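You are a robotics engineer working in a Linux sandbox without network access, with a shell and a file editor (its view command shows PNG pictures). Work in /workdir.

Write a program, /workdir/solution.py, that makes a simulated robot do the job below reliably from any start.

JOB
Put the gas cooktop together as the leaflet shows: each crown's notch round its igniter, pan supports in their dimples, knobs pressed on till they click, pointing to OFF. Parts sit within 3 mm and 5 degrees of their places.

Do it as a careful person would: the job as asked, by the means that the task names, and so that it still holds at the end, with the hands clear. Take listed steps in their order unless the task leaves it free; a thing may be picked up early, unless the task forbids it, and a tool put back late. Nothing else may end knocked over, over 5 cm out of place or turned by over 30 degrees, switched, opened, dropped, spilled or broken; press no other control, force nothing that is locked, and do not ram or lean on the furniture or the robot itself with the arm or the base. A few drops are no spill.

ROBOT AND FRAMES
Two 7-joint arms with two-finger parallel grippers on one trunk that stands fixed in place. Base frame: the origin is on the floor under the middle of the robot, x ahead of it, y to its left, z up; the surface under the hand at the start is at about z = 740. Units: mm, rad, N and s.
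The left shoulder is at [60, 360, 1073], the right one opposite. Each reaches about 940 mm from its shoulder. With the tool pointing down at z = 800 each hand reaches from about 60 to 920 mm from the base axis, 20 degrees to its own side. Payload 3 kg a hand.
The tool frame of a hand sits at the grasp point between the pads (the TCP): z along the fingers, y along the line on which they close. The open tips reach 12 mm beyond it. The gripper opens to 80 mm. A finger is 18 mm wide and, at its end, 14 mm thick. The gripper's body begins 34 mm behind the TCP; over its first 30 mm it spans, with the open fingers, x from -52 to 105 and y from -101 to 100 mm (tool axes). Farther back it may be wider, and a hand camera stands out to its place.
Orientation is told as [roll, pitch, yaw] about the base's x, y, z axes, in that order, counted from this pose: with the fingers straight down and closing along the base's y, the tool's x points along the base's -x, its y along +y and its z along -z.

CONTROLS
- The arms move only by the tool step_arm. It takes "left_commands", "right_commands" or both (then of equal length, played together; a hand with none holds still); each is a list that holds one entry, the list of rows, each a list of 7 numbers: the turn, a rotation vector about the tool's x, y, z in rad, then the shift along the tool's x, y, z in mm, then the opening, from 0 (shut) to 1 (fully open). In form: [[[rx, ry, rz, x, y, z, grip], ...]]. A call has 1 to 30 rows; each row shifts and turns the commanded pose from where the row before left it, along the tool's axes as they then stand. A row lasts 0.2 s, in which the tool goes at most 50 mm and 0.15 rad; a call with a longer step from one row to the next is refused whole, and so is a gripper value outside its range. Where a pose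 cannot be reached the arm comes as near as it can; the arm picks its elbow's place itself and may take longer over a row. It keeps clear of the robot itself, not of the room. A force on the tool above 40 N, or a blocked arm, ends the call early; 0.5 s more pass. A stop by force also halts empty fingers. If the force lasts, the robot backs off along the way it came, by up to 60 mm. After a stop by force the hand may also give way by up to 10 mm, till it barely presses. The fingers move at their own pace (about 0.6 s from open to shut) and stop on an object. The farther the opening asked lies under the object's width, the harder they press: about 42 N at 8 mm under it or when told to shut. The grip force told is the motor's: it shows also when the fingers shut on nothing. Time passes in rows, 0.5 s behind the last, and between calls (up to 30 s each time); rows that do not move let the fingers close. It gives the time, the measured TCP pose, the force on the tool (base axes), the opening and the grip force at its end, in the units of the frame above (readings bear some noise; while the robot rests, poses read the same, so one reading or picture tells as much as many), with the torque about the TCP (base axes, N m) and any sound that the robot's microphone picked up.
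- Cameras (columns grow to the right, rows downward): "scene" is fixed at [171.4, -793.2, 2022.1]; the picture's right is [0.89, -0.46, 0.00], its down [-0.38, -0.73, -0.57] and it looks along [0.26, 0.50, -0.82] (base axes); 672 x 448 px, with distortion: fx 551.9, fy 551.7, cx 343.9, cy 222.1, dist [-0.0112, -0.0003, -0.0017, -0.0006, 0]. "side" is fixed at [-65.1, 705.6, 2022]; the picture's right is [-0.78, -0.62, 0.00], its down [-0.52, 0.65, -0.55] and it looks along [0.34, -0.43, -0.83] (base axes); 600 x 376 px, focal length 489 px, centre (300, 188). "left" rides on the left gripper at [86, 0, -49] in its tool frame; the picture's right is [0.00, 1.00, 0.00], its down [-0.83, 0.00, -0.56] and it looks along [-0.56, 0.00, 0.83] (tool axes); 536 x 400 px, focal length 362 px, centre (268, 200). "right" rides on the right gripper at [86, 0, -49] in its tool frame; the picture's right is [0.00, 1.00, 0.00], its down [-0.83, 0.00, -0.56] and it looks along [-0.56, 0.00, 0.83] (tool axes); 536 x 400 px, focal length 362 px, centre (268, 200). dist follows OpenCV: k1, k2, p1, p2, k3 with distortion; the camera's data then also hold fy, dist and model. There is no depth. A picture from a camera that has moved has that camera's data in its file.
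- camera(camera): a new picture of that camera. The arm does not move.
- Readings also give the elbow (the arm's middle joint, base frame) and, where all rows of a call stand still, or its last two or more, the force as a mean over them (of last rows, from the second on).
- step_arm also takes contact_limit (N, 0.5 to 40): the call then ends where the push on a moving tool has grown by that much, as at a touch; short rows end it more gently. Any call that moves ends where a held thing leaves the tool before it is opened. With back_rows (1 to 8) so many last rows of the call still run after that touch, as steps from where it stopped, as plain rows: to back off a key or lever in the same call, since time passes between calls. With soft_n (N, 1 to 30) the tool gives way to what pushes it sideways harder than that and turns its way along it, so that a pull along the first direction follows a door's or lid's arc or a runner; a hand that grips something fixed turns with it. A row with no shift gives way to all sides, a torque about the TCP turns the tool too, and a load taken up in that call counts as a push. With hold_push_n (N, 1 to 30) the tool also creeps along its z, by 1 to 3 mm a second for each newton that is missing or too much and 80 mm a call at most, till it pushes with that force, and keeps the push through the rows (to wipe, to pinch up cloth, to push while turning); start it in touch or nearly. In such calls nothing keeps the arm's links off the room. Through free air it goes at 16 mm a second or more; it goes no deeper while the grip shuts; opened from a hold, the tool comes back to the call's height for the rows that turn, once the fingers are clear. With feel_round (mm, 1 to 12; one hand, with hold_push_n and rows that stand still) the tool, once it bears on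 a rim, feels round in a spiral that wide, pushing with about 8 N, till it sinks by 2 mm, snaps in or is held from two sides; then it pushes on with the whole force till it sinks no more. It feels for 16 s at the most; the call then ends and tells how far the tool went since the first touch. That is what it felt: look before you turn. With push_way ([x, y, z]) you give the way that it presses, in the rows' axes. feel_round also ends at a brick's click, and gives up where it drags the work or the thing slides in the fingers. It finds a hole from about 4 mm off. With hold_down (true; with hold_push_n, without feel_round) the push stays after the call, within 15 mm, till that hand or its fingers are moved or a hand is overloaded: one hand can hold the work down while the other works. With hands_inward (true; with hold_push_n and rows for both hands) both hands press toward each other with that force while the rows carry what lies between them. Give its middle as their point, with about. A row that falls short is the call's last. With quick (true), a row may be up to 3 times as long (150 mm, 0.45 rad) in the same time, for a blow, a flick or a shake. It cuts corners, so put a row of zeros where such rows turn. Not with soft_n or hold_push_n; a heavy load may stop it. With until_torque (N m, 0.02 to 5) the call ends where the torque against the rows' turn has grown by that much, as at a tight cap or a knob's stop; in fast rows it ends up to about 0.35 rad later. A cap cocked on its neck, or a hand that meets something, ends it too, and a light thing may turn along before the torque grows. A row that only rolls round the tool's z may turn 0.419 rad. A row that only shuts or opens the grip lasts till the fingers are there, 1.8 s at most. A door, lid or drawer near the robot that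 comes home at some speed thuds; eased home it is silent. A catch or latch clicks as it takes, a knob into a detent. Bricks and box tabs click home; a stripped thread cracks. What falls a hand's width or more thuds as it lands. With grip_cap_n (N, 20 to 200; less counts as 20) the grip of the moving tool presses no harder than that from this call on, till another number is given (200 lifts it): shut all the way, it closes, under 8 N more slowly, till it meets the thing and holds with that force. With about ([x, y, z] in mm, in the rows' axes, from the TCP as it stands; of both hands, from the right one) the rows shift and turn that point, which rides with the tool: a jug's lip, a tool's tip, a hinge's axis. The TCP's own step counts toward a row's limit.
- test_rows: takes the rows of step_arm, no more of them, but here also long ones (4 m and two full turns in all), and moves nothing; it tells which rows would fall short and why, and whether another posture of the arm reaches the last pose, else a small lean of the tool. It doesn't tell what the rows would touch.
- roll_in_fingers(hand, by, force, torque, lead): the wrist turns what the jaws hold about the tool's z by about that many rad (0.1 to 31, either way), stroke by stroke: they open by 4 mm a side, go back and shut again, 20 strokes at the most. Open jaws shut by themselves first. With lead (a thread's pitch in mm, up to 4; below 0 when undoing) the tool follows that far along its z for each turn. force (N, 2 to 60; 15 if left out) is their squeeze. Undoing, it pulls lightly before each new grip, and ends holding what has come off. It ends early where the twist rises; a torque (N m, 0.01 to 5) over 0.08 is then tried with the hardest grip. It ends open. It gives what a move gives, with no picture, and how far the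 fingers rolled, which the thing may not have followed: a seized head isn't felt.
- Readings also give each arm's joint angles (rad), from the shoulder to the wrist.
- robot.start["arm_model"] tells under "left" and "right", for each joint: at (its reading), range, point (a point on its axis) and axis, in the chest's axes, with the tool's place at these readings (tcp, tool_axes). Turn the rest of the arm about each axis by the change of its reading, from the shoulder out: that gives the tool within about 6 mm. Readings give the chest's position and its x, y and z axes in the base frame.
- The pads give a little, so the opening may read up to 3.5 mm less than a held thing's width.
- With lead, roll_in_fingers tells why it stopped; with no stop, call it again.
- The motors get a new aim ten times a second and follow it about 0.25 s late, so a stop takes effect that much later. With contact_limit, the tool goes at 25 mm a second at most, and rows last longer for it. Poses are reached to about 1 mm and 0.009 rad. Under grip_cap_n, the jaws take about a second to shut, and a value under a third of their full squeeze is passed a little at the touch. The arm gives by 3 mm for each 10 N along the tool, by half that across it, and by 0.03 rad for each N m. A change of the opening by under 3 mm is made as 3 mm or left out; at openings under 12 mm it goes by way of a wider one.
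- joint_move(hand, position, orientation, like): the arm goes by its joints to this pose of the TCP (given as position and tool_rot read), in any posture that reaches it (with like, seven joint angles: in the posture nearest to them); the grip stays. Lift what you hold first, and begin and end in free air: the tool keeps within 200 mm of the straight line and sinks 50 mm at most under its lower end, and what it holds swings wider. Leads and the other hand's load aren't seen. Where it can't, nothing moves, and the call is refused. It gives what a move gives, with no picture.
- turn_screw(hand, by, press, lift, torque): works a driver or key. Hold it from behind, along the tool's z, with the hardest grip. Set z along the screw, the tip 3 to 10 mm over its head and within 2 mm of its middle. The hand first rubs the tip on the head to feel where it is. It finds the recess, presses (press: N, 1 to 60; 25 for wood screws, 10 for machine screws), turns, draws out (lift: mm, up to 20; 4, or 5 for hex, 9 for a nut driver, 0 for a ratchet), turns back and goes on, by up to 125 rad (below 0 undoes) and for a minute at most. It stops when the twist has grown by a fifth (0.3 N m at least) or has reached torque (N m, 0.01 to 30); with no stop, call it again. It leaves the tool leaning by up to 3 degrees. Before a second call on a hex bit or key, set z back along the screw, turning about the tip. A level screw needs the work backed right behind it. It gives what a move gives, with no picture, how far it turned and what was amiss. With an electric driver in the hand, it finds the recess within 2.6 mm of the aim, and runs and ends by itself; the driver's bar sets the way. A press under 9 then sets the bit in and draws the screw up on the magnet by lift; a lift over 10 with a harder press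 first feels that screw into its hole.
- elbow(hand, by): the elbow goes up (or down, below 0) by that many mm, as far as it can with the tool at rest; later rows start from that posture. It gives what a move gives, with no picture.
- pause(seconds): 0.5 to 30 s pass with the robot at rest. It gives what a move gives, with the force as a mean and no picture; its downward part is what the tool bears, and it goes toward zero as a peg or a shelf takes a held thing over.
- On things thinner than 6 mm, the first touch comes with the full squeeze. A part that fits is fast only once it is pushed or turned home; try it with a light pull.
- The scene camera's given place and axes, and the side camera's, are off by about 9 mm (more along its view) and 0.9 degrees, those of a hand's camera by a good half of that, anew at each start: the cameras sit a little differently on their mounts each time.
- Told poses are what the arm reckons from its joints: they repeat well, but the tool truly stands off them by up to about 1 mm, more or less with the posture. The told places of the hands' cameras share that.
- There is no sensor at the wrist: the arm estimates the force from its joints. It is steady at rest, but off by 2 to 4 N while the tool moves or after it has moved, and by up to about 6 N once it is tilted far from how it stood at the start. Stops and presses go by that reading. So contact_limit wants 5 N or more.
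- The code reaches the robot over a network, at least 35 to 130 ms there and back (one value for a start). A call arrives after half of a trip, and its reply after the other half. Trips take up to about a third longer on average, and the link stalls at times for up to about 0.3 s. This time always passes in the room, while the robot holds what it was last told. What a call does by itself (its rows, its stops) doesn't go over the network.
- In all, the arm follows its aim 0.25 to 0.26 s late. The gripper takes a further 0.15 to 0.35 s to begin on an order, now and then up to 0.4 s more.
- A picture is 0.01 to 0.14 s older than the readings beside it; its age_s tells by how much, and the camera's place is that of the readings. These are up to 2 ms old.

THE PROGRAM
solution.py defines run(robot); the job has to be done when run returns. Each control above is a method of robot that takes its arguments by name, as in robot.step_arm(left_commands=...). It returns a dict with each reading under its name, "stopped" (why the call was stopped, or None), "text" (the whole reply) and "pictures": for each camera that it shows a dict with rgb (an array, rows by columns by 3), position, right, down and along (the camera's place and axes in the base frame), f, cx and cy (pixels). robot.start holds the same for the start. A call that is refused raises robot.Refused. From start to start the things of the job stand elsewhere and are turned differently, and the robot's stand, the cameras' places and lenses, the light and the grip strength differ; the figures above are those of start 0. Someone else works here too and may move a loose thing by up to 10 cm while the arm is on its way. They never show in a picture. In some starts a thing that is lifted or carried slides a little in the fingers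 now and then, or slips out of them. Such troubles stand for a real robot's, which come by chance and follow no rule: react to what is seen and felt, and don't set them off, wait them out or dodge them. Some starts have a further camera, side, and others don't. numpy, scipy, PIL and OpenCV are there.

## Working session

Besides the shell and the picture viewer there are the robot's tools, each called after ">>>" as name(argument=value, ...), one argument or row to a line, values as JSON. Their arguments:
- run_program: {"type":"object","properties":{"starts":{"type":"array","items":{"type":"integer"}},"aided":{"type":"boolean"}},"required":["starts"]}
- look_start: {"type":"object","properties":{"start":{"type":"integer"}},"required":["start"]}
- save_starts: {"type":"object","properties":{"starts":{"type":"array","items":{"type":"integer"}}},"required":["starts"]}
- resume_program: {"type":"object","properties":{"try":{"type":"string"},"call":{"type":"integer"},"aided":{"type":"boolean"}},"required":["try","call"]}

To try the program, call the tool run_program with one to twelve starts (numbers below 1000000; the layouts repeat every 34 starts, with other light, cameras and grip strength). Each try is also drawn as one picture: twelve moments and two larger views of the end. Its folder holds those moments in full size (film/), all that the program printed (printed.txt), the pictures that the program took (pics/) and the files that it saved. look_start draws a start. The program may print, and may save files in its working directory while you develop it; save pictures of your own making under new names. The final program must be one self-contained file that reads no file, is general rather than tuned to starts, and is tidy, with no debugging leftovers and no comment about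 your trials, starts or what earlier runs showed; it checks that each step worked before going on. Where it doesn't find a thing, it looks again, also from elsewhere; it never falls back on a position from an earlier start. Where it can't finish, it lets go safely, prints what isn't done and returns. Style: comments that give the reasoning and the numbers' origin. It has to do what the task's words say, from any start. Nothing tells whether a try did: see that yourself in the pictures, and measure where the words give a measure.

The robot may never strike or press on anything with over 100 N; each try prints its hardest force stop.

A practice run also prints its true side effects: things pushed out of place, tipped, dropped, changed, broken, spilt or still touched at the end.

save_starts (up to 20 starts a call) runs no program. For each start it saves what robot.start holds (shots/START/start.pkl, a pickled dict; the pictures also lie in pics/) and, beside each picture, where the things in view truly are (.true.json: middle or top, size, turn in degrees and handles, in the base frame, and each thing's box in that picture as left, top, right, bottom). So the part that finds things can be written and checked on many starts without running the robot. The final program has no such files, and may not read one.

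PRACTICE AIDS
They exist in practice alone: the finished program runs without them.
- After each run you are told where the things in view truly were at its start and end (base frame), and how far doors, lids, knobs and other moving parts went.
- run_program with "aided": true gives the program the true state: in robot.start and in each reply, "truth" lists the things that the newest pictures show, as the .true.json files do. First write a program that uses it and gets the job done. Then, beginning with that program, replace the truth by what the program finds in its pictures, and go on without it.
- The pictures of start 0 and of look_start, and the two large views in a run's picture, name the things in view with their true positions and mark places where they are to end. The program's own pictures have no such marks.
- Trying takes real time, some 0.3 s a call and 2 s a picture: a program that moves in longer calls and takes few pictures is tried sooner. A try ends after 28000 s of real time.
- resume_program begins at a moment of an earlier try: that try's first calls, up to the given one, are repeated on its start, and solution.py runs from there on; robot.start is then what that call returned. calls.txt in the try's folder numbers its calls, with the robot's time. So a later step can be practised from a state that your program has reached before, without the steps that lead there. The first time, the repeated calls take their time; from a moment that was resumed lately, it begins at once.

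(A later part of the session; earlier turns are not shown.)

```bash
cd /workdir && ls && ls src dev && wc -l src/*.py && cat src/00_head.py src/10_shapes.py
```

```text
dev
pics
runs
shots
solution.py
src
start0
v
dev:
_all.py
ba.py
ba2.py
ba2_cam.npy
ba3.py
ba_cam.npy
ba_tool.npy
base.py
build.py
cal1.pkl
ck.pkl
ct.pkl
dbg.py
exp1.py
exp2.py
exp3.py
geo.py
lay.py
ld.py
lf.pkl
lib.py
maps.py
meas.py
mont.py
rims.py
t_find.py
t_find2.py
truth.pkl

src:
00_head.py
10_shapes.py
20_view.py
30_find.py
40_arm.py
50_room.py
   73 src/00_head.py
  127 src/10_shapes.py
  272 src/20_view.py
  148 src/30_find.py
  138 src/40_arm.py
  118 src/50_room.py
  876 total
"""Assemble the gas cooktop in the leaflet's order: crowns, caps, pan supports, seals, knobs.

Everything is measured with the two hand cameras, by fitting the known shapes of the
things to the edges in the pictures.  The printed plate of the cooktop doubles as the
target on which each camera's mount is calibrated.  A part is looked at again just before
it is gripped, in the fingers just before it is set down, and once more on its seat.

Lengths are in mm and angles in rad.  The sizes of the things and of the hand were
measured in close-up pictures; heights of a thing count from its underside.
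"""
from dataclasses import dataclass
from functools import lru_cache
from itertools import product

import cv2
import numpy as np
from scipy.ndimage import gaussian_filter1d, map_coordinates, maximum_filter
from scipy.spatial.transform import Rotation

UP = np.array([0.0, 0.0, 1.0])
TABLE_Z = 740.0
PLATE_Z = TABLE_Z + 50.0        # the steel plate lies on a slab of worktop


# ---------------------------------------------------------------------------- poses

def turn(vector):
    return Rotation.from_rotvec(vector).as_matrix()


def wrap(angle, period=2 * np.pi):
    return (angle + period / 2) % period - period / 2


def heading(angle):
    return np.array([np.cos(angle), np.sin(angle), 0.0])


@dataclass
class Pose:
    """Where a frame stands: its origin, and its axes as columns."""
    p: np.ndarray
    R: np.ndarray

    @staticmethod
    def level(x, y, z, yaw=0.0):
        return Pose(np.array([x, y, z], float), turn(yaw * UP))

    def __call__(self, points):
        return np.asarray(points, float) @ self.R.T + self.p

    def __mul__(self, inner):
        return Pose(self(inner.p), self.R @ inner.R)

    def inverse(self):
        return Pose(-self.p @ self.R, self.R.T)

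    def shifted(self, shift):
        return Pose(self.p + shift, self.R)

    def moved(self, step, frame):
        """Shifted by step[:3] along the frame's axes and turned by step[3:] about them."""
        return frame * Pose(np.asarray(step[:3], float), turn(step[3:])) * frame.inverse() * self

    @property
    def yaw(self):
        return np.arctan2(self.R[1, 0], self.R[0, 0])

    @property
    def tilt(self):
        return np.arccos(np.clip(self.R[2, 2], -1, 1))


# ---------------------------------------------------------------------------- shapes

# How a piece's outline shows: the mix of R, G and B that rises on the way out of it.
# Grey metal may be lighter or darker than what is behind it, so any change counts there.
DARK, LIGHT, BRASS, RED, PAPER, ANY = range(6)
EDGE_MIX = np.array([[1 / 3, 1 / 3, 1 / 3], [-1 / 3, -1 / 3, -1 / 3], [-0.3, 0, 1], [-1, 1, 0],
                     [1, 0, -1], [0, 0, 0]])


@dataclass
class Piece:
    """A convex piece of a thing.  Solid pieces merge into one silhouette; marks lie on top."""
    points: np.ndarray
    edge: int
    solid: bool = True


def lathe(profile, at=(0, 0), sides=48):
    """Points of a body of revolution with these (radius, height) rims."""
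    angles = np.arange(sides) * 2 * np.pi / sides
    return np.array([[at[0] + r * np.cos(a), at[1] + r * np.sin(a), z]
                     for r, z in profile for a in angles])


def box(xs, ys, zs):
    return np.array(list(product(xs, ys, zs)), float)


def bar(*spans):
    """Corners of a box whose edges are bevelled by 1 mm."""
    return np.vstack([box(*[np.add(span, (0, 0) if axis == face else (1, -1))
                            for axis, span in enumerate(spans)]) for face in range(3)])


def quarters(points):
    return [points @ turn(k * np.pi / 2 * UP).T for k in range(4)]


# The cooktop's frame lies on the plate in the middle of the small burner, with x away from
# the robot and y toward the large burner.  The igniters stand on the -x side of their cups
# and the OFF dots on the +x side of their spindles.
BURNERS = {"large": (0.0, 195.0), "small": (0.0, 0.0)}
DISC_RADIUS = {"large": 50.8, "small": 41.8}
SPINDLES = [(55.0, -143.0), (-55.0, -143.0)]
SPINDLE_HEIGHT = 24.4
CUP_HEIGHT = 12.0
FOOT_SPAN = 86.0                # dimples, and the supports' feet, lie this far out in x and y
SLAB = ((-163.0, 163.0), (-208.0, 318.0), (-50.0, -1.0))
# The slab is fixed to the table, which stands in a corner of the room with a carton at its back.
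TABLE = ((-220.0, 630.0), (-595.0, 705.0))
CARTON = ((390.0, 630.0), (370.0, 650.0), (-50.0, 52.0))
WALLS = (670.0, 770.0)
FLAME = np.array([[8.2, 0, 0], [-3, 5, 0], [-8.2, 2.5, 0], [-8.2, -2.5, 0], [-3, -5, 0]])

DISCS = [Piece(lathe([(DISC_RADIUS[size], 0)], at), DARK, False) for size, at in BURNERS.items()]
COOKTOP = DISCS + [Piece(box((-144.6, 144.6), (-189.6, 299.6), (0,)), ANY, False)]
for spindle in SPINDLES:
    COOKTOP += [Piece(lathe([(2.9, 0)], np.add(spindle, (25, 0)), 16), DARK, False),
                Piece(FLAME + (spindle[0], spindle[1] - 28, 0), DARK, False),
                Piece(lathe([(3, 0), (3, SPINDLE_HEIGHT - 1.2), (1.9, SPINDLE_HEIGHT)], spindle, 16),
                      BRASS)]

# The leaflet is an A3 board that leans back on a prop; its frame lies in the middle of its
# lower edge, with x toward the prop.
LEAFLET_TOP = np.array([152.0, 0.0, 264.0])
LEAFLET = [Piece(np.array([k * LEAFLET_TOP + (0, y, 0) for k in (0, 1) for y in (-210, 210)]), PAPER)]


@dataclass(eq=False)
class Kind:
    """A kind of loose part.  A crown's notch and a knob's pointer lie on its +x side."""
    name: str
    family: str
    radius: float
    height: float
    top_radius: float
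    grip_width: float
    grip_height: float          # of the TCP over the underside, with the tool upright
    seat_height: float          # of the underside over the plate, when the part is home
    shape: list
    mark: np.ndarray = None     # three sides of the notch or the pointer, on the top

    @property
    def marked_shape(self):
        if self.mark is None:
            return self.shape
        return self.shape + [Piece(self.mark, LIGHT if self.family == "knob" else ANY, False)]


def crown(size, radius, notch_radius, notch_angle):
    # A ring on a neck that goes into the cup; the cap's spigot goes into the recess on top.
    top = radius - 1
    notch = [r * heading(side * notch_angle) + 22 * UP
             for r, side in ((top, 1), (notch_radius, 1), (notch_radius, -1), (top, -1))]
    return Kind(size + " crown", "crown", radius, 22.0, top, 2 * radius - 1, 20.5, 3.0,
                [Piece(lathe([(radius, 8.5), (radius, 21), (top, 22)]), ANY),
                 Piece(lathe([(14, 0), (14, 8.5)]), ANY),
                 Piece(lathe([(16.2, 22)]), ANY, False),
                 Piece(lathe([(9, 17)]), ANY, False)], np.array(notch))


def cap(size, radius):
    # A slightly domed disc on a spigot.
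    return Kind(size + " cap", "cap", radius, 10.0, radius, 2 * radius - 1, 15.5, 20.0,
                [Piece(lathe([(radius, 5), (radius, 10), (radius - 3, 11)]), DARK),
                 Piece(lathe([(14, 0), (14, 5)]), DARK)])


CROWNS = {"large": crown("large", 35.0, 26.0, 0.24), "small": crown("small", 26.0, 19.6, 0.32)}
CAPS = {"large": cap("large", 36.0), "small": cap("small", 27.0)}
SEAL = Kind("spindle seal", "seal", 11.9, 9.0, 11.4, 22.0, 14.0, 0.0,
            [Piece(lathe([(11.9, 0.2), (11.9, 8), (10.9, 9)]), RED)])
KNOB = Kind("knob", "knob", 19.0, 26.0, 16.4, 33.5, 23.0, 2.0,
            [Piece(lathe([(17, 4), (17, 24.8), (15.8, 26)]), DARK),
             Piece(lathe([(18.9, 0), (18.9, 3.2), (17, 4.5)]), DARK)],
            np.array([[15.6, 1.8, 26.3], [2, 1.8, 26.3], [2, -1.8, 26.3], [15.6, -1.8, 26.3]]))
# A square frame on four feet; from the middle of each side a post carries a bar that points
# inward and bears the pan.
SUPPORT = Kind("pan support", "support", 128.0, 44.0, 86.0, 4.7, 46.5, 0.0,
               [Piece(points, DARK) for one in (bar((83, 89), (-89, 89), (14.6, 22)),
                                                bar((28.4, 87), (-2.5, 2.5), (34.4, 44)),
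                                                bar((83.5, 88.5), (-2.5, 2.5), (19, 44)),
                                                lathe([(3, 0), (4.4, 1.5), (4.4, 15.5)], (86, 86), 12))
                for points in quarters(one)])
ROUND_KINDS = [*CROWNS.values(), *CAPS.values(), SEAL, KNOB]
```

```bash
cd /workdir && cat src/20_view.py
```

```text
# ---------------------------------------------------------------------------- pictures

# The hand camera's nominal place in the tool frame; it looks 34 degrees off the fingers.
CAMERA_TILT = np.arctan2(0.5628, 0.8266)
CAMERA_IN_TOOL = Pose(np.array([85.7, 0.0, -49.2]),
                      turn([0, -CAMERA_TILT, 0]) @ turn(np.pi / 2 * UP))


def finger_pieces(opening):
    """Corners of both fingers in the tool frame: the pad, and the shank that slants outward."""
    inner = opening / 2
    pad = box((-9.5, 9.5), (inner - 1, inner + 15), (-5.5, 12.5))
    shank = np.vstack([box((-10, 10), (inner + 8, inner + 15), (-5,)),
                       box((-12, 12), (inner + 14, inner + 27), (-20, -36))])
    return [points * (1, side, 1) for points in (pad, shank) for side in (1, -1)]


def sample(image, pixels):
    return np.stack([map_coordinates(layer, [pixels[..., 1], pixels[..., 0]], order=1, mode="nearest")
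                     for layer in image.transpose(2, 0, 1)], axis=-1)


class View:
    """A picture of a hand camera, with the pose of the tool that it was taken from."""

    def __init__(self, picture, tcp, opening, mount):
        self.rgb = picture["rgb"].astype(np.float32)
        # Logarithms make contrasts independent of the exposure.  Layers: brightness,
        # red over green, blue over red.
        red, green, blue = np.log(cv2.GaussianBlur(self.rgb, (0, 0), 0.7) + 8).transpose(2, 0, 1)
        self.tones = np.dstack([(red + green + blue) / 3, red - green, blue - red])
        self.focal = picture["f"]
        self.centre = np.array([picture["cx"], picture["cy"]]) - 0.5
        # The camera's axes are told with more digits than the tool's.
        axes = np.column_stack([picture["right"], picture["down"], picture["along"]])
        self.tool = Pose(np.array(tcp, float),
                         Rotation.from_matrix(axes).as_matrix() @ CAMERA_IN_TOOL.R.T)
        self.opening = opening
        self.set_mount(mount)

    def set_mount(self, mount):
        """mount: the camera's shift and turn from its nominal place, in its own axes."""
        self.camera = self.tool * CAMERA_IN_TOOL * Pose(mount[:3], turn(mount[3:]))
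        self.open = np.zeros(self.rgb.shape[:2], np.uint8)
        self.open[3:-3, 3:-3] = 1
        for piece in finger_pieces(self.opening):
            self.cover(self.tool(piece), self.open, margin=4)

    def project(self, points):
        local = (points - self.camera.p) @ self.camera.R
        return self.centre + self.focal * local[..., :2] / np.maximum(local[..., 2:], 1.0)

    def hull(self, points):
        return cv2.convexHull(np.clip(self.project(points), -5000, 5000).astype(np.float32))

    def cover(self, points, mask, margin=0):
        """Clear the mask where a convex body with these corners shows."""
        hull = np.round(self.hull(points)).astype(np.int32)
        cv2.fillConvexPoly(mask, hull, 0)
        if margin:
            cv2.polylines(mask, [hull], True, 0, 2 * margin)

    def open_except(self, bodies):
        mask = self.open.copy()
        for body in bodies:
            self.cover(body, mask, margin=2)
        return mask

    def shows(self, pixels, mask=None):
        mask = self.open if mask is None else mask
        column, row = np.round(pixels[..., 0]).astype(int), np.round(pixels[..., 1]).astype(int)
        return mask[np.clip(row, 0, mask.shape[0] - 1), np.clip(column, 0, mask.shape[1] - 1)] > 0

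    def tones_at(self, points, mask=None):
        """The tones where these points show, NaN where they don't."""
        pixels = self.project(points)
        return np.where(self.shows(pixels, mask)[..., None], sample(self.tones, pixels), np.nan)

    def scale_at(self, point):
        """Millimetres per pixel."""
        return np.linalg.norm(point - self.camera.p) / self.focal


class Grid:
    """A raster over a level rectangle, onto which pictures are laid out as maps."""

    def __init__(self, xs, ys, cell):
        self.cell = cell
        self.x, self.y = np.meshgrid(np.arange(*xs, cell), np.arange(*ys, cell), indexing="ij")

    @staticmethod
    def around(point, reach, cell):
        return Grid((point[0] - reach, point[0] + reach), (point[1] - reach, point[1] + reach), cell)

    def lay_out(self, view, image, z, mask=None):
        """The image on the plane at height z, and where the view shows that plane."""
        pixels = view.project(np.dstack([self.x, self.y, np.full_like(self.x, z, float)]))
        pixels = np.clip(pixels, -9, 9999).astype(np.float32)
        laid = cv2.remap(image, pixels, None, cv2.INTER_LINEAR, borderMode=cv2.BORDER_REPLICATE)
        return laid, view.shows(pixels, mask)

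    def peaks(self, score, least, apart, most):
        score = np.nan_to_num(score, nan=-np.inf)
        size = int(2 * apart / self.cell) + 1
        rows, columns = np.nonzero((score == maximum_filter(score, size)) & (score > least))
        order = np.argsort(-score[rows, columns])[:most]
        return list(zip(rows[order], columns[order]))

    def point(self, cell, z):
        return np.array([self.x[cell], self.y[cell], z])

    def offsets(self, radius):
        """x and y of the cells of a square filter."""
        steps = np.arange(-np.ceil(radius / self.cell), np.ceil(radius / self.cell) + 1) * self.cell
        return np.meshgrid(steps, steps, indexing="ij")

    def ring(self, inner, outer):
        distance = np.hypot(*self.offsets(outer))
        return (distance >= inner) & (distance <= outer)


def mean_under(kernel, image, shown):
    """The weighted mean of the shown cells under the kernel; NaN where most of it isn't shown."""
    kernel = np.float32(kernel / np.abs(kernel).sum())
    total, share = (cv2.filter2D(np.float32(layer), -1, weights, borderType=cv2.BORDER_CONSTANT)
                    for layer, weights in ((image * shown, kernel), (shown, np.abs(kernel))))
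    return np.where(share > 0.45, total / np.maximum(share, 0.45), np.nan)


# ---------------------------------------------------------------------------- fitting shapes

def outline(view, shape, pose, mask):
    """Points about 3 pixels apart on a shape's outline: place, pixel, outward normal, edge."""
    corners = [pose(piece.points) for piece in shape]
    found = []
    for piece, points in zip(shape, corners):
        if ((points - view.camera.p) @ view.camera.R[:, 2]).max() < 20:
            continue
        ring = points[cv2.convexHull(view.project(points).astype(np.float32), returnPoints=False)[:, 0]]
        sides = np.roll(ring, -1, axis=0) - ring
        lengths = np.linalg.norm(sides, axis=1)
        ends = np.cumsum(lengths)
        step = max(3 * view.scale_at(ring.mean(axis=0)), ends[-1] / 200)
        along = np.linspace(0, ends[-1], max(int(ends[-1] / step), 10), endpoint=False) + 1e-3
        side = np.searchsorted(ends, along)
        direction = sides[side] / lengths[side, None]
        places = ring[side] + direction * (along - ends[side] + lengths[side])[:, None]
        pixels = view.project(places)
        tangent = view.project(places + 0.1 * direction) - pixels
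        normals = tangent[:, ::-1] * (1, -1) / (np.linalg.norm(tangent, axis=1, keepdims=True) + 1e-9)
        keep = view.shows(pixels + 2 * normals, mask) & view.shows(pixels - 2 * normals, mask)
        if piece.solid and keep.any():
            clear = np.ones_like(view.open)
            for other, other_points in zip(shape, corners):
                if other.solid and other is not piece:
                    view.cover(other_points, clear)
            keep &= view.shows(pixels + 1.5 * normals, clear)
        found.append(np.column_stack([places, pixels, normals, np.full(len(side), piece.edge)])[keep])
    found = np.vstack(found) if found else np.zeros((0, 8))
    return found[:, :3], found[:, 3:5], found[:, 5:7], found[:, 7].astype(int)


@dataclass
class Edges:
    """Edges found across an outline."""
    places: np.ndarray
    pull: np.ndarray            # pixels that the outline moves outward per mm of each axis
    gap: np.ndarray             # pixels from the outline out to the edge
    weight: np.ndarray          # 0 where no edge shows, 1 for a clear one

    def slopes(self, frame):
        """How the outline answers shifts along the frame's axes and turns about them."""
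        return np.hstack([self.pull @ frame.R, np.cross(self.places - frame.p, self.pull) @ frame.R])


def find_edges(view, shape, pose, reach, mask=None):
    """The strongest edge within reach (pixels) of each point of the shape's outline."""
    places, pixels, normals, edge = outline(view, shape, pose, mask)
    offsets = np.arange(-reach - 2, reach + 2.01, 0.5)
    profiles = sample(view.rgb, pixels[:, None] + normals[:, None] * offsets[:, None])
    rise = 2 * gaussian_filter1d(profiles, 1.4, axis=1, order=1, mode="nearest")
    strength = np.where((edge == ANY)[:, None], np.sqrt((rise ** 2).mean(axis=2)),
                        np.einsum("nok,nk->no", rise, EDGE_MIX[edge]))
    middle, before, after = strength[:, 1:-1], strength[:, :-2], strength[:, 2:]
    offsets = offsets[1:-1]
    is_peak = (middle >= before) & (middle > after) & (np.abs(offsets) <= reach)
    # Of two like edges the nearer one is the likelier.
    merit = np.where(is_peak, np.maximum(middle, 0), 0) * (1 - 0.5 * (offsets / reach) ** 2).clip(0)
    best = (np.arange(len(merit)), merit.argmax(axis=1))
    bend = np.minimum(before[best] - 2 * middle[best] + after[best], -1e-6)
    gap = offsets[best[1]] + np.clip(0.25 * (before[best] - after[best]) / bend, -0.25, 0.25)
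    # Grain gives slopes of 1 to 2 grey levels per pixel.
    weight = np.where(merit[best] > 0, np.clip((middle[best] - 1.5) / 4, 0, 1), 0)
    pull = np.column_stack([((view.project(places + 0.1 * axis) - pixels) * normals).sum(axis=1) / 0.1
                            for axis in np.eye(3)])
    return Edges(places, pull, gap, weight)


def solve_step(slopes, gap, weight, so_far, spread, tolerance):
    """Least squares that gives up on far edges; the unknowns stay near zero by their spread."""
    step = np.zeros(len(spread))
    scaled = slopes * spread
    for width in (3 * tolerance, 2 * tolerance, tolerance, tolerance):
        miss = gap - slopes @ step
        trust = weight / (1 + (miss / width) ** 2) ** 2
        normal = scaled.T @ (scaled * trust[:, None]) + np.eye(len(spread))
        step = spread * np.linalg.solve(normal, scaled.T @ (trust * gap) - so_far / spread)
    return step


@dataclass
class Fit:
    pose: Pose
    match: float                # share of the visible outline that lies on an edge
    count: int                  # visible points of the outline


def fit_shape(views, shape, pose, spread, reach, frame=None, screens=()):
    """Move a shape onto its edges.

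    spread: how far the shifts along and the turns about the frame's axes may be off.
    reach: how far off the outline may be at first, in mm.
    screens: the corners of convex bodies that hide what is behind them.
    """
    frame = frame or Pose(pose.p, np.eye(3))
    spread = np.maximum(np.array(spread, float), 1e-6)
    reach = max(reach / views[0].scale_at(frame.p), 2.0)
    masks = [view.open_except(screens) for view in views]
    total = np.zeros(6)
    for width in (reach, reach, max(reach / 2, 2), max(reach / 4, 2), 2):
        edges = [find_edges(view, shape, pose.moved(total, frame), width, mask)
                 for view, mask in zip(views, masks)]
        slopes = np.vstack([edge.slopes(frame.shifted(frame.R @ total[:3])) for edge in edges])
        gap, weight = np.hstack([(edge.gap, edge.weight) for edge in edges])
        step = solve_step(slopes, gap, weight, total, spread, max(width / 3, 0.7))
        total += step
    on_edge = weight * (np.abs(gap - slopes @ step) < 1.0)
    return Fit(pose.moved(total, frame), on_edge.sum() / max(len(on_edge), 1), len(on_edge))


def calibrate(views, mount, cooktop):
    """One camera's mount and the cooktop's pose, from views of the plate with the wrist turned.

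    The mount is off by several mm and about 0.01 rad.  Each view also gets a small error of
    its own, since the told pose of the tool is off by up to 1 mm with the arm's posture.
    """
    spread = np.r_[[6.0] * 3, [0.012] * 3, 20, 20, 0.5, 1e-6, 1e-6, 0.05,
                   np.tile([0.4] * 3 + [0.002] * 3, len(views))]
    total = np.r_[mount, np.zeros(len(spread) - 6)]
    frame = Pose(cooktop.p, np.eye(3))
    for shape, reach in ((DISCS, 16), (DISCS, 10), (DISCS, 5), (COOKTOP, 2.5), (COOKTOP, 1), (COOKTOP, 0)):
        rows, gaps, weights = [], [], []
        for k, view in enumerate(views):
            own = slice(12 + 6 * k, 18 + 6 * k)
            view.set_mount(total[:6] + total[own])
            width = max(reach / view.scale_at(cooktop.p), 2.0)
            edges = find_edges(view, shape, cooktop.moved(total[6:12], frame), width)
            slopes = np.zeros((len(edges.gap), len(spread)))
            slopes[:, :6] = slopes[:, own] = -edges.slopes(view.camera)
            slopes[:, 6:12] = edges.slopes(frame)
            rows.append(slopes)
            gaps.append(edges.gap)
            weights.append(edges.weight)
        rows, gaps, weights = np.vstack(rows), np.concatenate(gaps), np.concatenate(weights)
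        step = solve_step(rows, gaps, weights, total, spread, max(reach / 2, 0.7))
        total += step
    for view in views:
        view.set_mount(total[:6])
    on_edge = weights * (np.abs(gaps - rows @ step) < 1.0)
    return total[:6], Fit(cooktop.moved(total[6:12], frame), on_edge.mean(), len(on_edge))
```

```bash
cd /workdir && cat src/30_find.py
```

```text
# ---------------------------------------------------------------------------- finding things

def find_cooktop(view):
    """The plate, by its two black discs."""
    grid = Grid.around(view.camera.p, 560, 3.0)
    laid, shown = grid.lay_out(view, view.tones[..., 0], PLATE_Z)
    spots = {}
    for size, radius in DISC_RADIUS.items():
        contrast = (mean_under(grid.ring(radius + 4, radius + 16), laid, shown)
                    - mean_under(grid.ring(radius - 14, radius - 3), laid, shown))
        spots[size] = [grid.point(cell, PLATE_Z) for cell in grid.peaks(contrast, 0.35, 40, 6)]
    fits = []
    for small, large in product(spots["small"], spots["large"]):
        x, y, _ = large - small
        if abs(np.hypot(x, y) - BURNERS["large"][1]) < 15 and y > abs(x):
            # An uncalibrated camera sees the level several mm off, hence the freedom in z.
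            fit = fit_shape([view], DISCS, Pose.level(*small, np.arctan2(-x, y)), (20, 20, 10, 0, 0, 0.1), 9)
            fits.append(fit_shape([view], COOKTOP, fit.pose, (3, 3, 5, 0.01, 0.01, 0.02), 4))
    return max((fit for fit in fits if fit.match > 0.5), key=lambda fit: fit.match * fit.count, default=None)


def find_leaflet(views, cooktop):
    """The board behind the cooktop, by trying where its rim has white inside and wood outside."""
    slope = LEAFLET_TOP / np.linalg.norm(LEAFLET_TOP)
    rim = [((0, y, 0), slope) for y in np.linspace(-195, 195, 12)]
    rim += [(k * LEAFLET_TOP + (0, 210 * side, 0), (0, -side, 0))
            for k in np.linspace(0.06, 0.9, 8) for side in (1, -1)]
    places, inward = (np.array(column, float) for column in zip(*rim))
    grid = Grid((170, 400), (-250, 400), 9.0)
    feet = cooktop(np.dstack([grid.x, grid.y, np.full_like(grid.x, TABLE_Z - PLATE_Z)]))
    screens = [cooktop(box(*SLAB))]
    masks = [view.open_except(screens) for view in views]
    guesses = []
    for yaw in cooktop.yaw + np.radians(np.arange(-36, 37, 4)):
        turned, score = turn(yaw * UP).T, 0
        for view, mask in zip(views, masks):
            inside, outside = (view.tones_at(feet[:, :, None] + (places + depth * inward) @ turned, mask)
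                               for depth in (9, -9))
            # Paper is about 0.27 bluer than the table.
            score = score + np.nansum(np.clip((inside - outside)[..., 2], -0.25, 0.25), axis=2)
        cell = np.unravel_index(score.argmax(), score.shape)
        guesses.append((score[cell], Pose.level(*feet[cell], yaw)))
    score, pose = max(guesses, key=lambda guess: guess[0])
    fit = fit_shape(views, LEAFLET, pose, (10, 10, 0, 0, 0, 0.05), 8, screens=screens)
    return fit if score > 3 and fit.match > 0.2 else None


@dataclass(eq=False)
class Part:
    """A part as it was last seen."""
    kind: Kind
    pose: Pose
    match: float = 1.0


def has_colour(view, kind, pose, mask):
    """Whether the part stands out from what is round it as its kind does.

    Against the table a cap or knob is darker by about 1, a seal redder by 0.6, and a crown is
    neither; glare lightens the black parts' tops in places.
    """
    top = lathe([(share * kind.top_radius, kind.height) for share in (0.7, 0.85)], sides=24)
    inside = view.tones_at(pose(top), mask)
    outside = view.tones_at(pose(lathe([(kind.radius + 7, kind.height / 2)])), mask)
    if np.isnan(inside).all() or np.isnan(outside).all():
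        return False
    dark, red, _ = np.nanpercentile(inside, 30, axis=0) - np.nanmedian(outside, axis=0)
    if kind.family == "seal":
        return red > 0.25
    return red < 0.15 and (dark > -0.55 if kind.family == "crown" else dark < -0.3)


def find_round(view, kind, grid, level, screens):
    """Parts of a round kind that stand at this level, by the circle of their top."""
    mask = view.open_except(screens)
    laid, shown = grid.lay_out(view, view.tones, level + kind.height, mask)
    along_x, along_y = np.gradient(laid, axis=(0, 1))
    # Twice the edges' angle, as a complex number; the wood's grain stays under 0.025 a cell.
    doubled = ((along_x + 1j * along_y) ** 2).sum(axis=2)
    doubled /= (along_x ** 2 + along_y ** 2).sum(axis=2) + 0.025 ** 2
    x, y = grid.offsets(kind.top_radius + grid.cell)
    ring = grid.ring(kind.top_radius - grid.cell, kind.top_radius + grid.cell) * np.exp(2j * np.arctan2(y, x))
    score = mean_under(ring.real, doubled.real, shown) + mean_under(ring.imag, doubled.imag, shown)
    found = []
    # A perfect circle scores 1.57, a straight edge or a corner under 0.8.
    for cell in grid.peaks(score, 0.85, kind.radius, 8):
        pose = Pose.level(*grid.point(cell, level))
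        if has_colour(view, kind, pose, mask):
            fit = fit_shape([view], kind.shape, pose, (5, 5, 1, 0, 0, 0), 4, screens=screens)
            share = view.shows(view.project(fit.pose(kind.shape[0].points)), mask).mean()
            found.append(Part(kind, fit.pose, fit.match * share ** 0.5))
    return found


def find_supports(view, grid, level, screens):
    """Pan supports at this level, by the thin dark square of their frame."""
    mask = view.open_except(screens)
    laid, shown = grid.lay_out(view, view.tones[..., 0], level + 18, mask)
    thin = np.minimum(cv2.morphologyEx(laid, cv2.MORPH_BLACKHAT, np.uint8(grid.ring(0, 12))), 0.6)
    x, y = grid.offsets(SUPPORT.radius)
    yaws = np.radians(np.arange(0, 90, 3))
    scores = []
    for yaw in yaws:
        out = np.maximum(np.abs(x * np.cos(yaw) + y * np.sin(yaw)), np.abs(y * np.cos(yaw) - x * np.sin(yaw)))
        scores.append(mean_under(np.abs(out - FOOT_SPAN) < 3, thin, shown))
    scores = np.nan_to_num(scores)
    found = []
    for cell in grid.peaks(scores.max(axis=0), 0.25, 80, 4):
        pose = Pose.level(*grid.point(cell, level), yaws[scores[:, cell[0], cell[1]].argmax()])
        fit = fit_shape([view], SUPPORT.shape, pose, (5, 5, 1, 0, 0, 0.05), 5, screens=screens)
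        frame = np.vstack(quarters(np.linspace((86, -86, 18), (86, 86, 18), 12)))
        share = view.shows(view.project(fit.pose(frame)), mask).mean()
        found.append(Part(SUPPORT, fit.pose, fit.match * share ** 0.5))
    return found


def find_parts(view, kinds, middle, reach, level, screens):
    cell = max(view.scale_at(np.r_[middle[:2], level]), 0.8)
    found = []
    for kind in kinds:
        if kind is SUPPORT:
            found += find_supports(view, Grid.around(middle, reach + kind.radius, 2.5), level, screens)
        else:
            found += find_round(view, kind, Grid.around(middle, reach + kind.radius, cell), level, screens)
    return [part for part in found if part.match > 0.5]


def find_mark(view, kind, pose, screens=()):
    """The pose turned so that the notch or pointer lies where it shows, and how clearly it does.

    Clarity is the best turn's contrast over that of the best one elsewhere.
    """
    mask = view.open_except(screens)
    step = max(0.7, view.scale_at(pose.p))
    yaws = np.radians(np.arange(0, 360, 2))
    contrasts = []
    for start, end in zip(kind.mark, kind.mark[1:]):
        side = np.linspace(start, end, 9)[1:-1]
        across = np.cross(end - start, UP) * step / np.linalg.norm(end - start)
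        one, other = (view.tones_at(pose(points @ turn(yaws[:, None] * UP).transpose(0, 2, 1)), mask)
                      for points in (side + across, side - across))
        contrasts.append(np.nan_to_num(np.linalg.norm(one - other, axis=2)).mean(axis=1))
    # All three sides have to show.
    score = np.prod(np.add(contrasts, 0.02), axis=0) ** (1 / 3)
    yaw = yaws[score.argmax()]
    return pose * Pose.level(0, 0, 0, yaw), score.max() / score[np.abs(wrap(yaws - yaw)) > 0.7].max()
```

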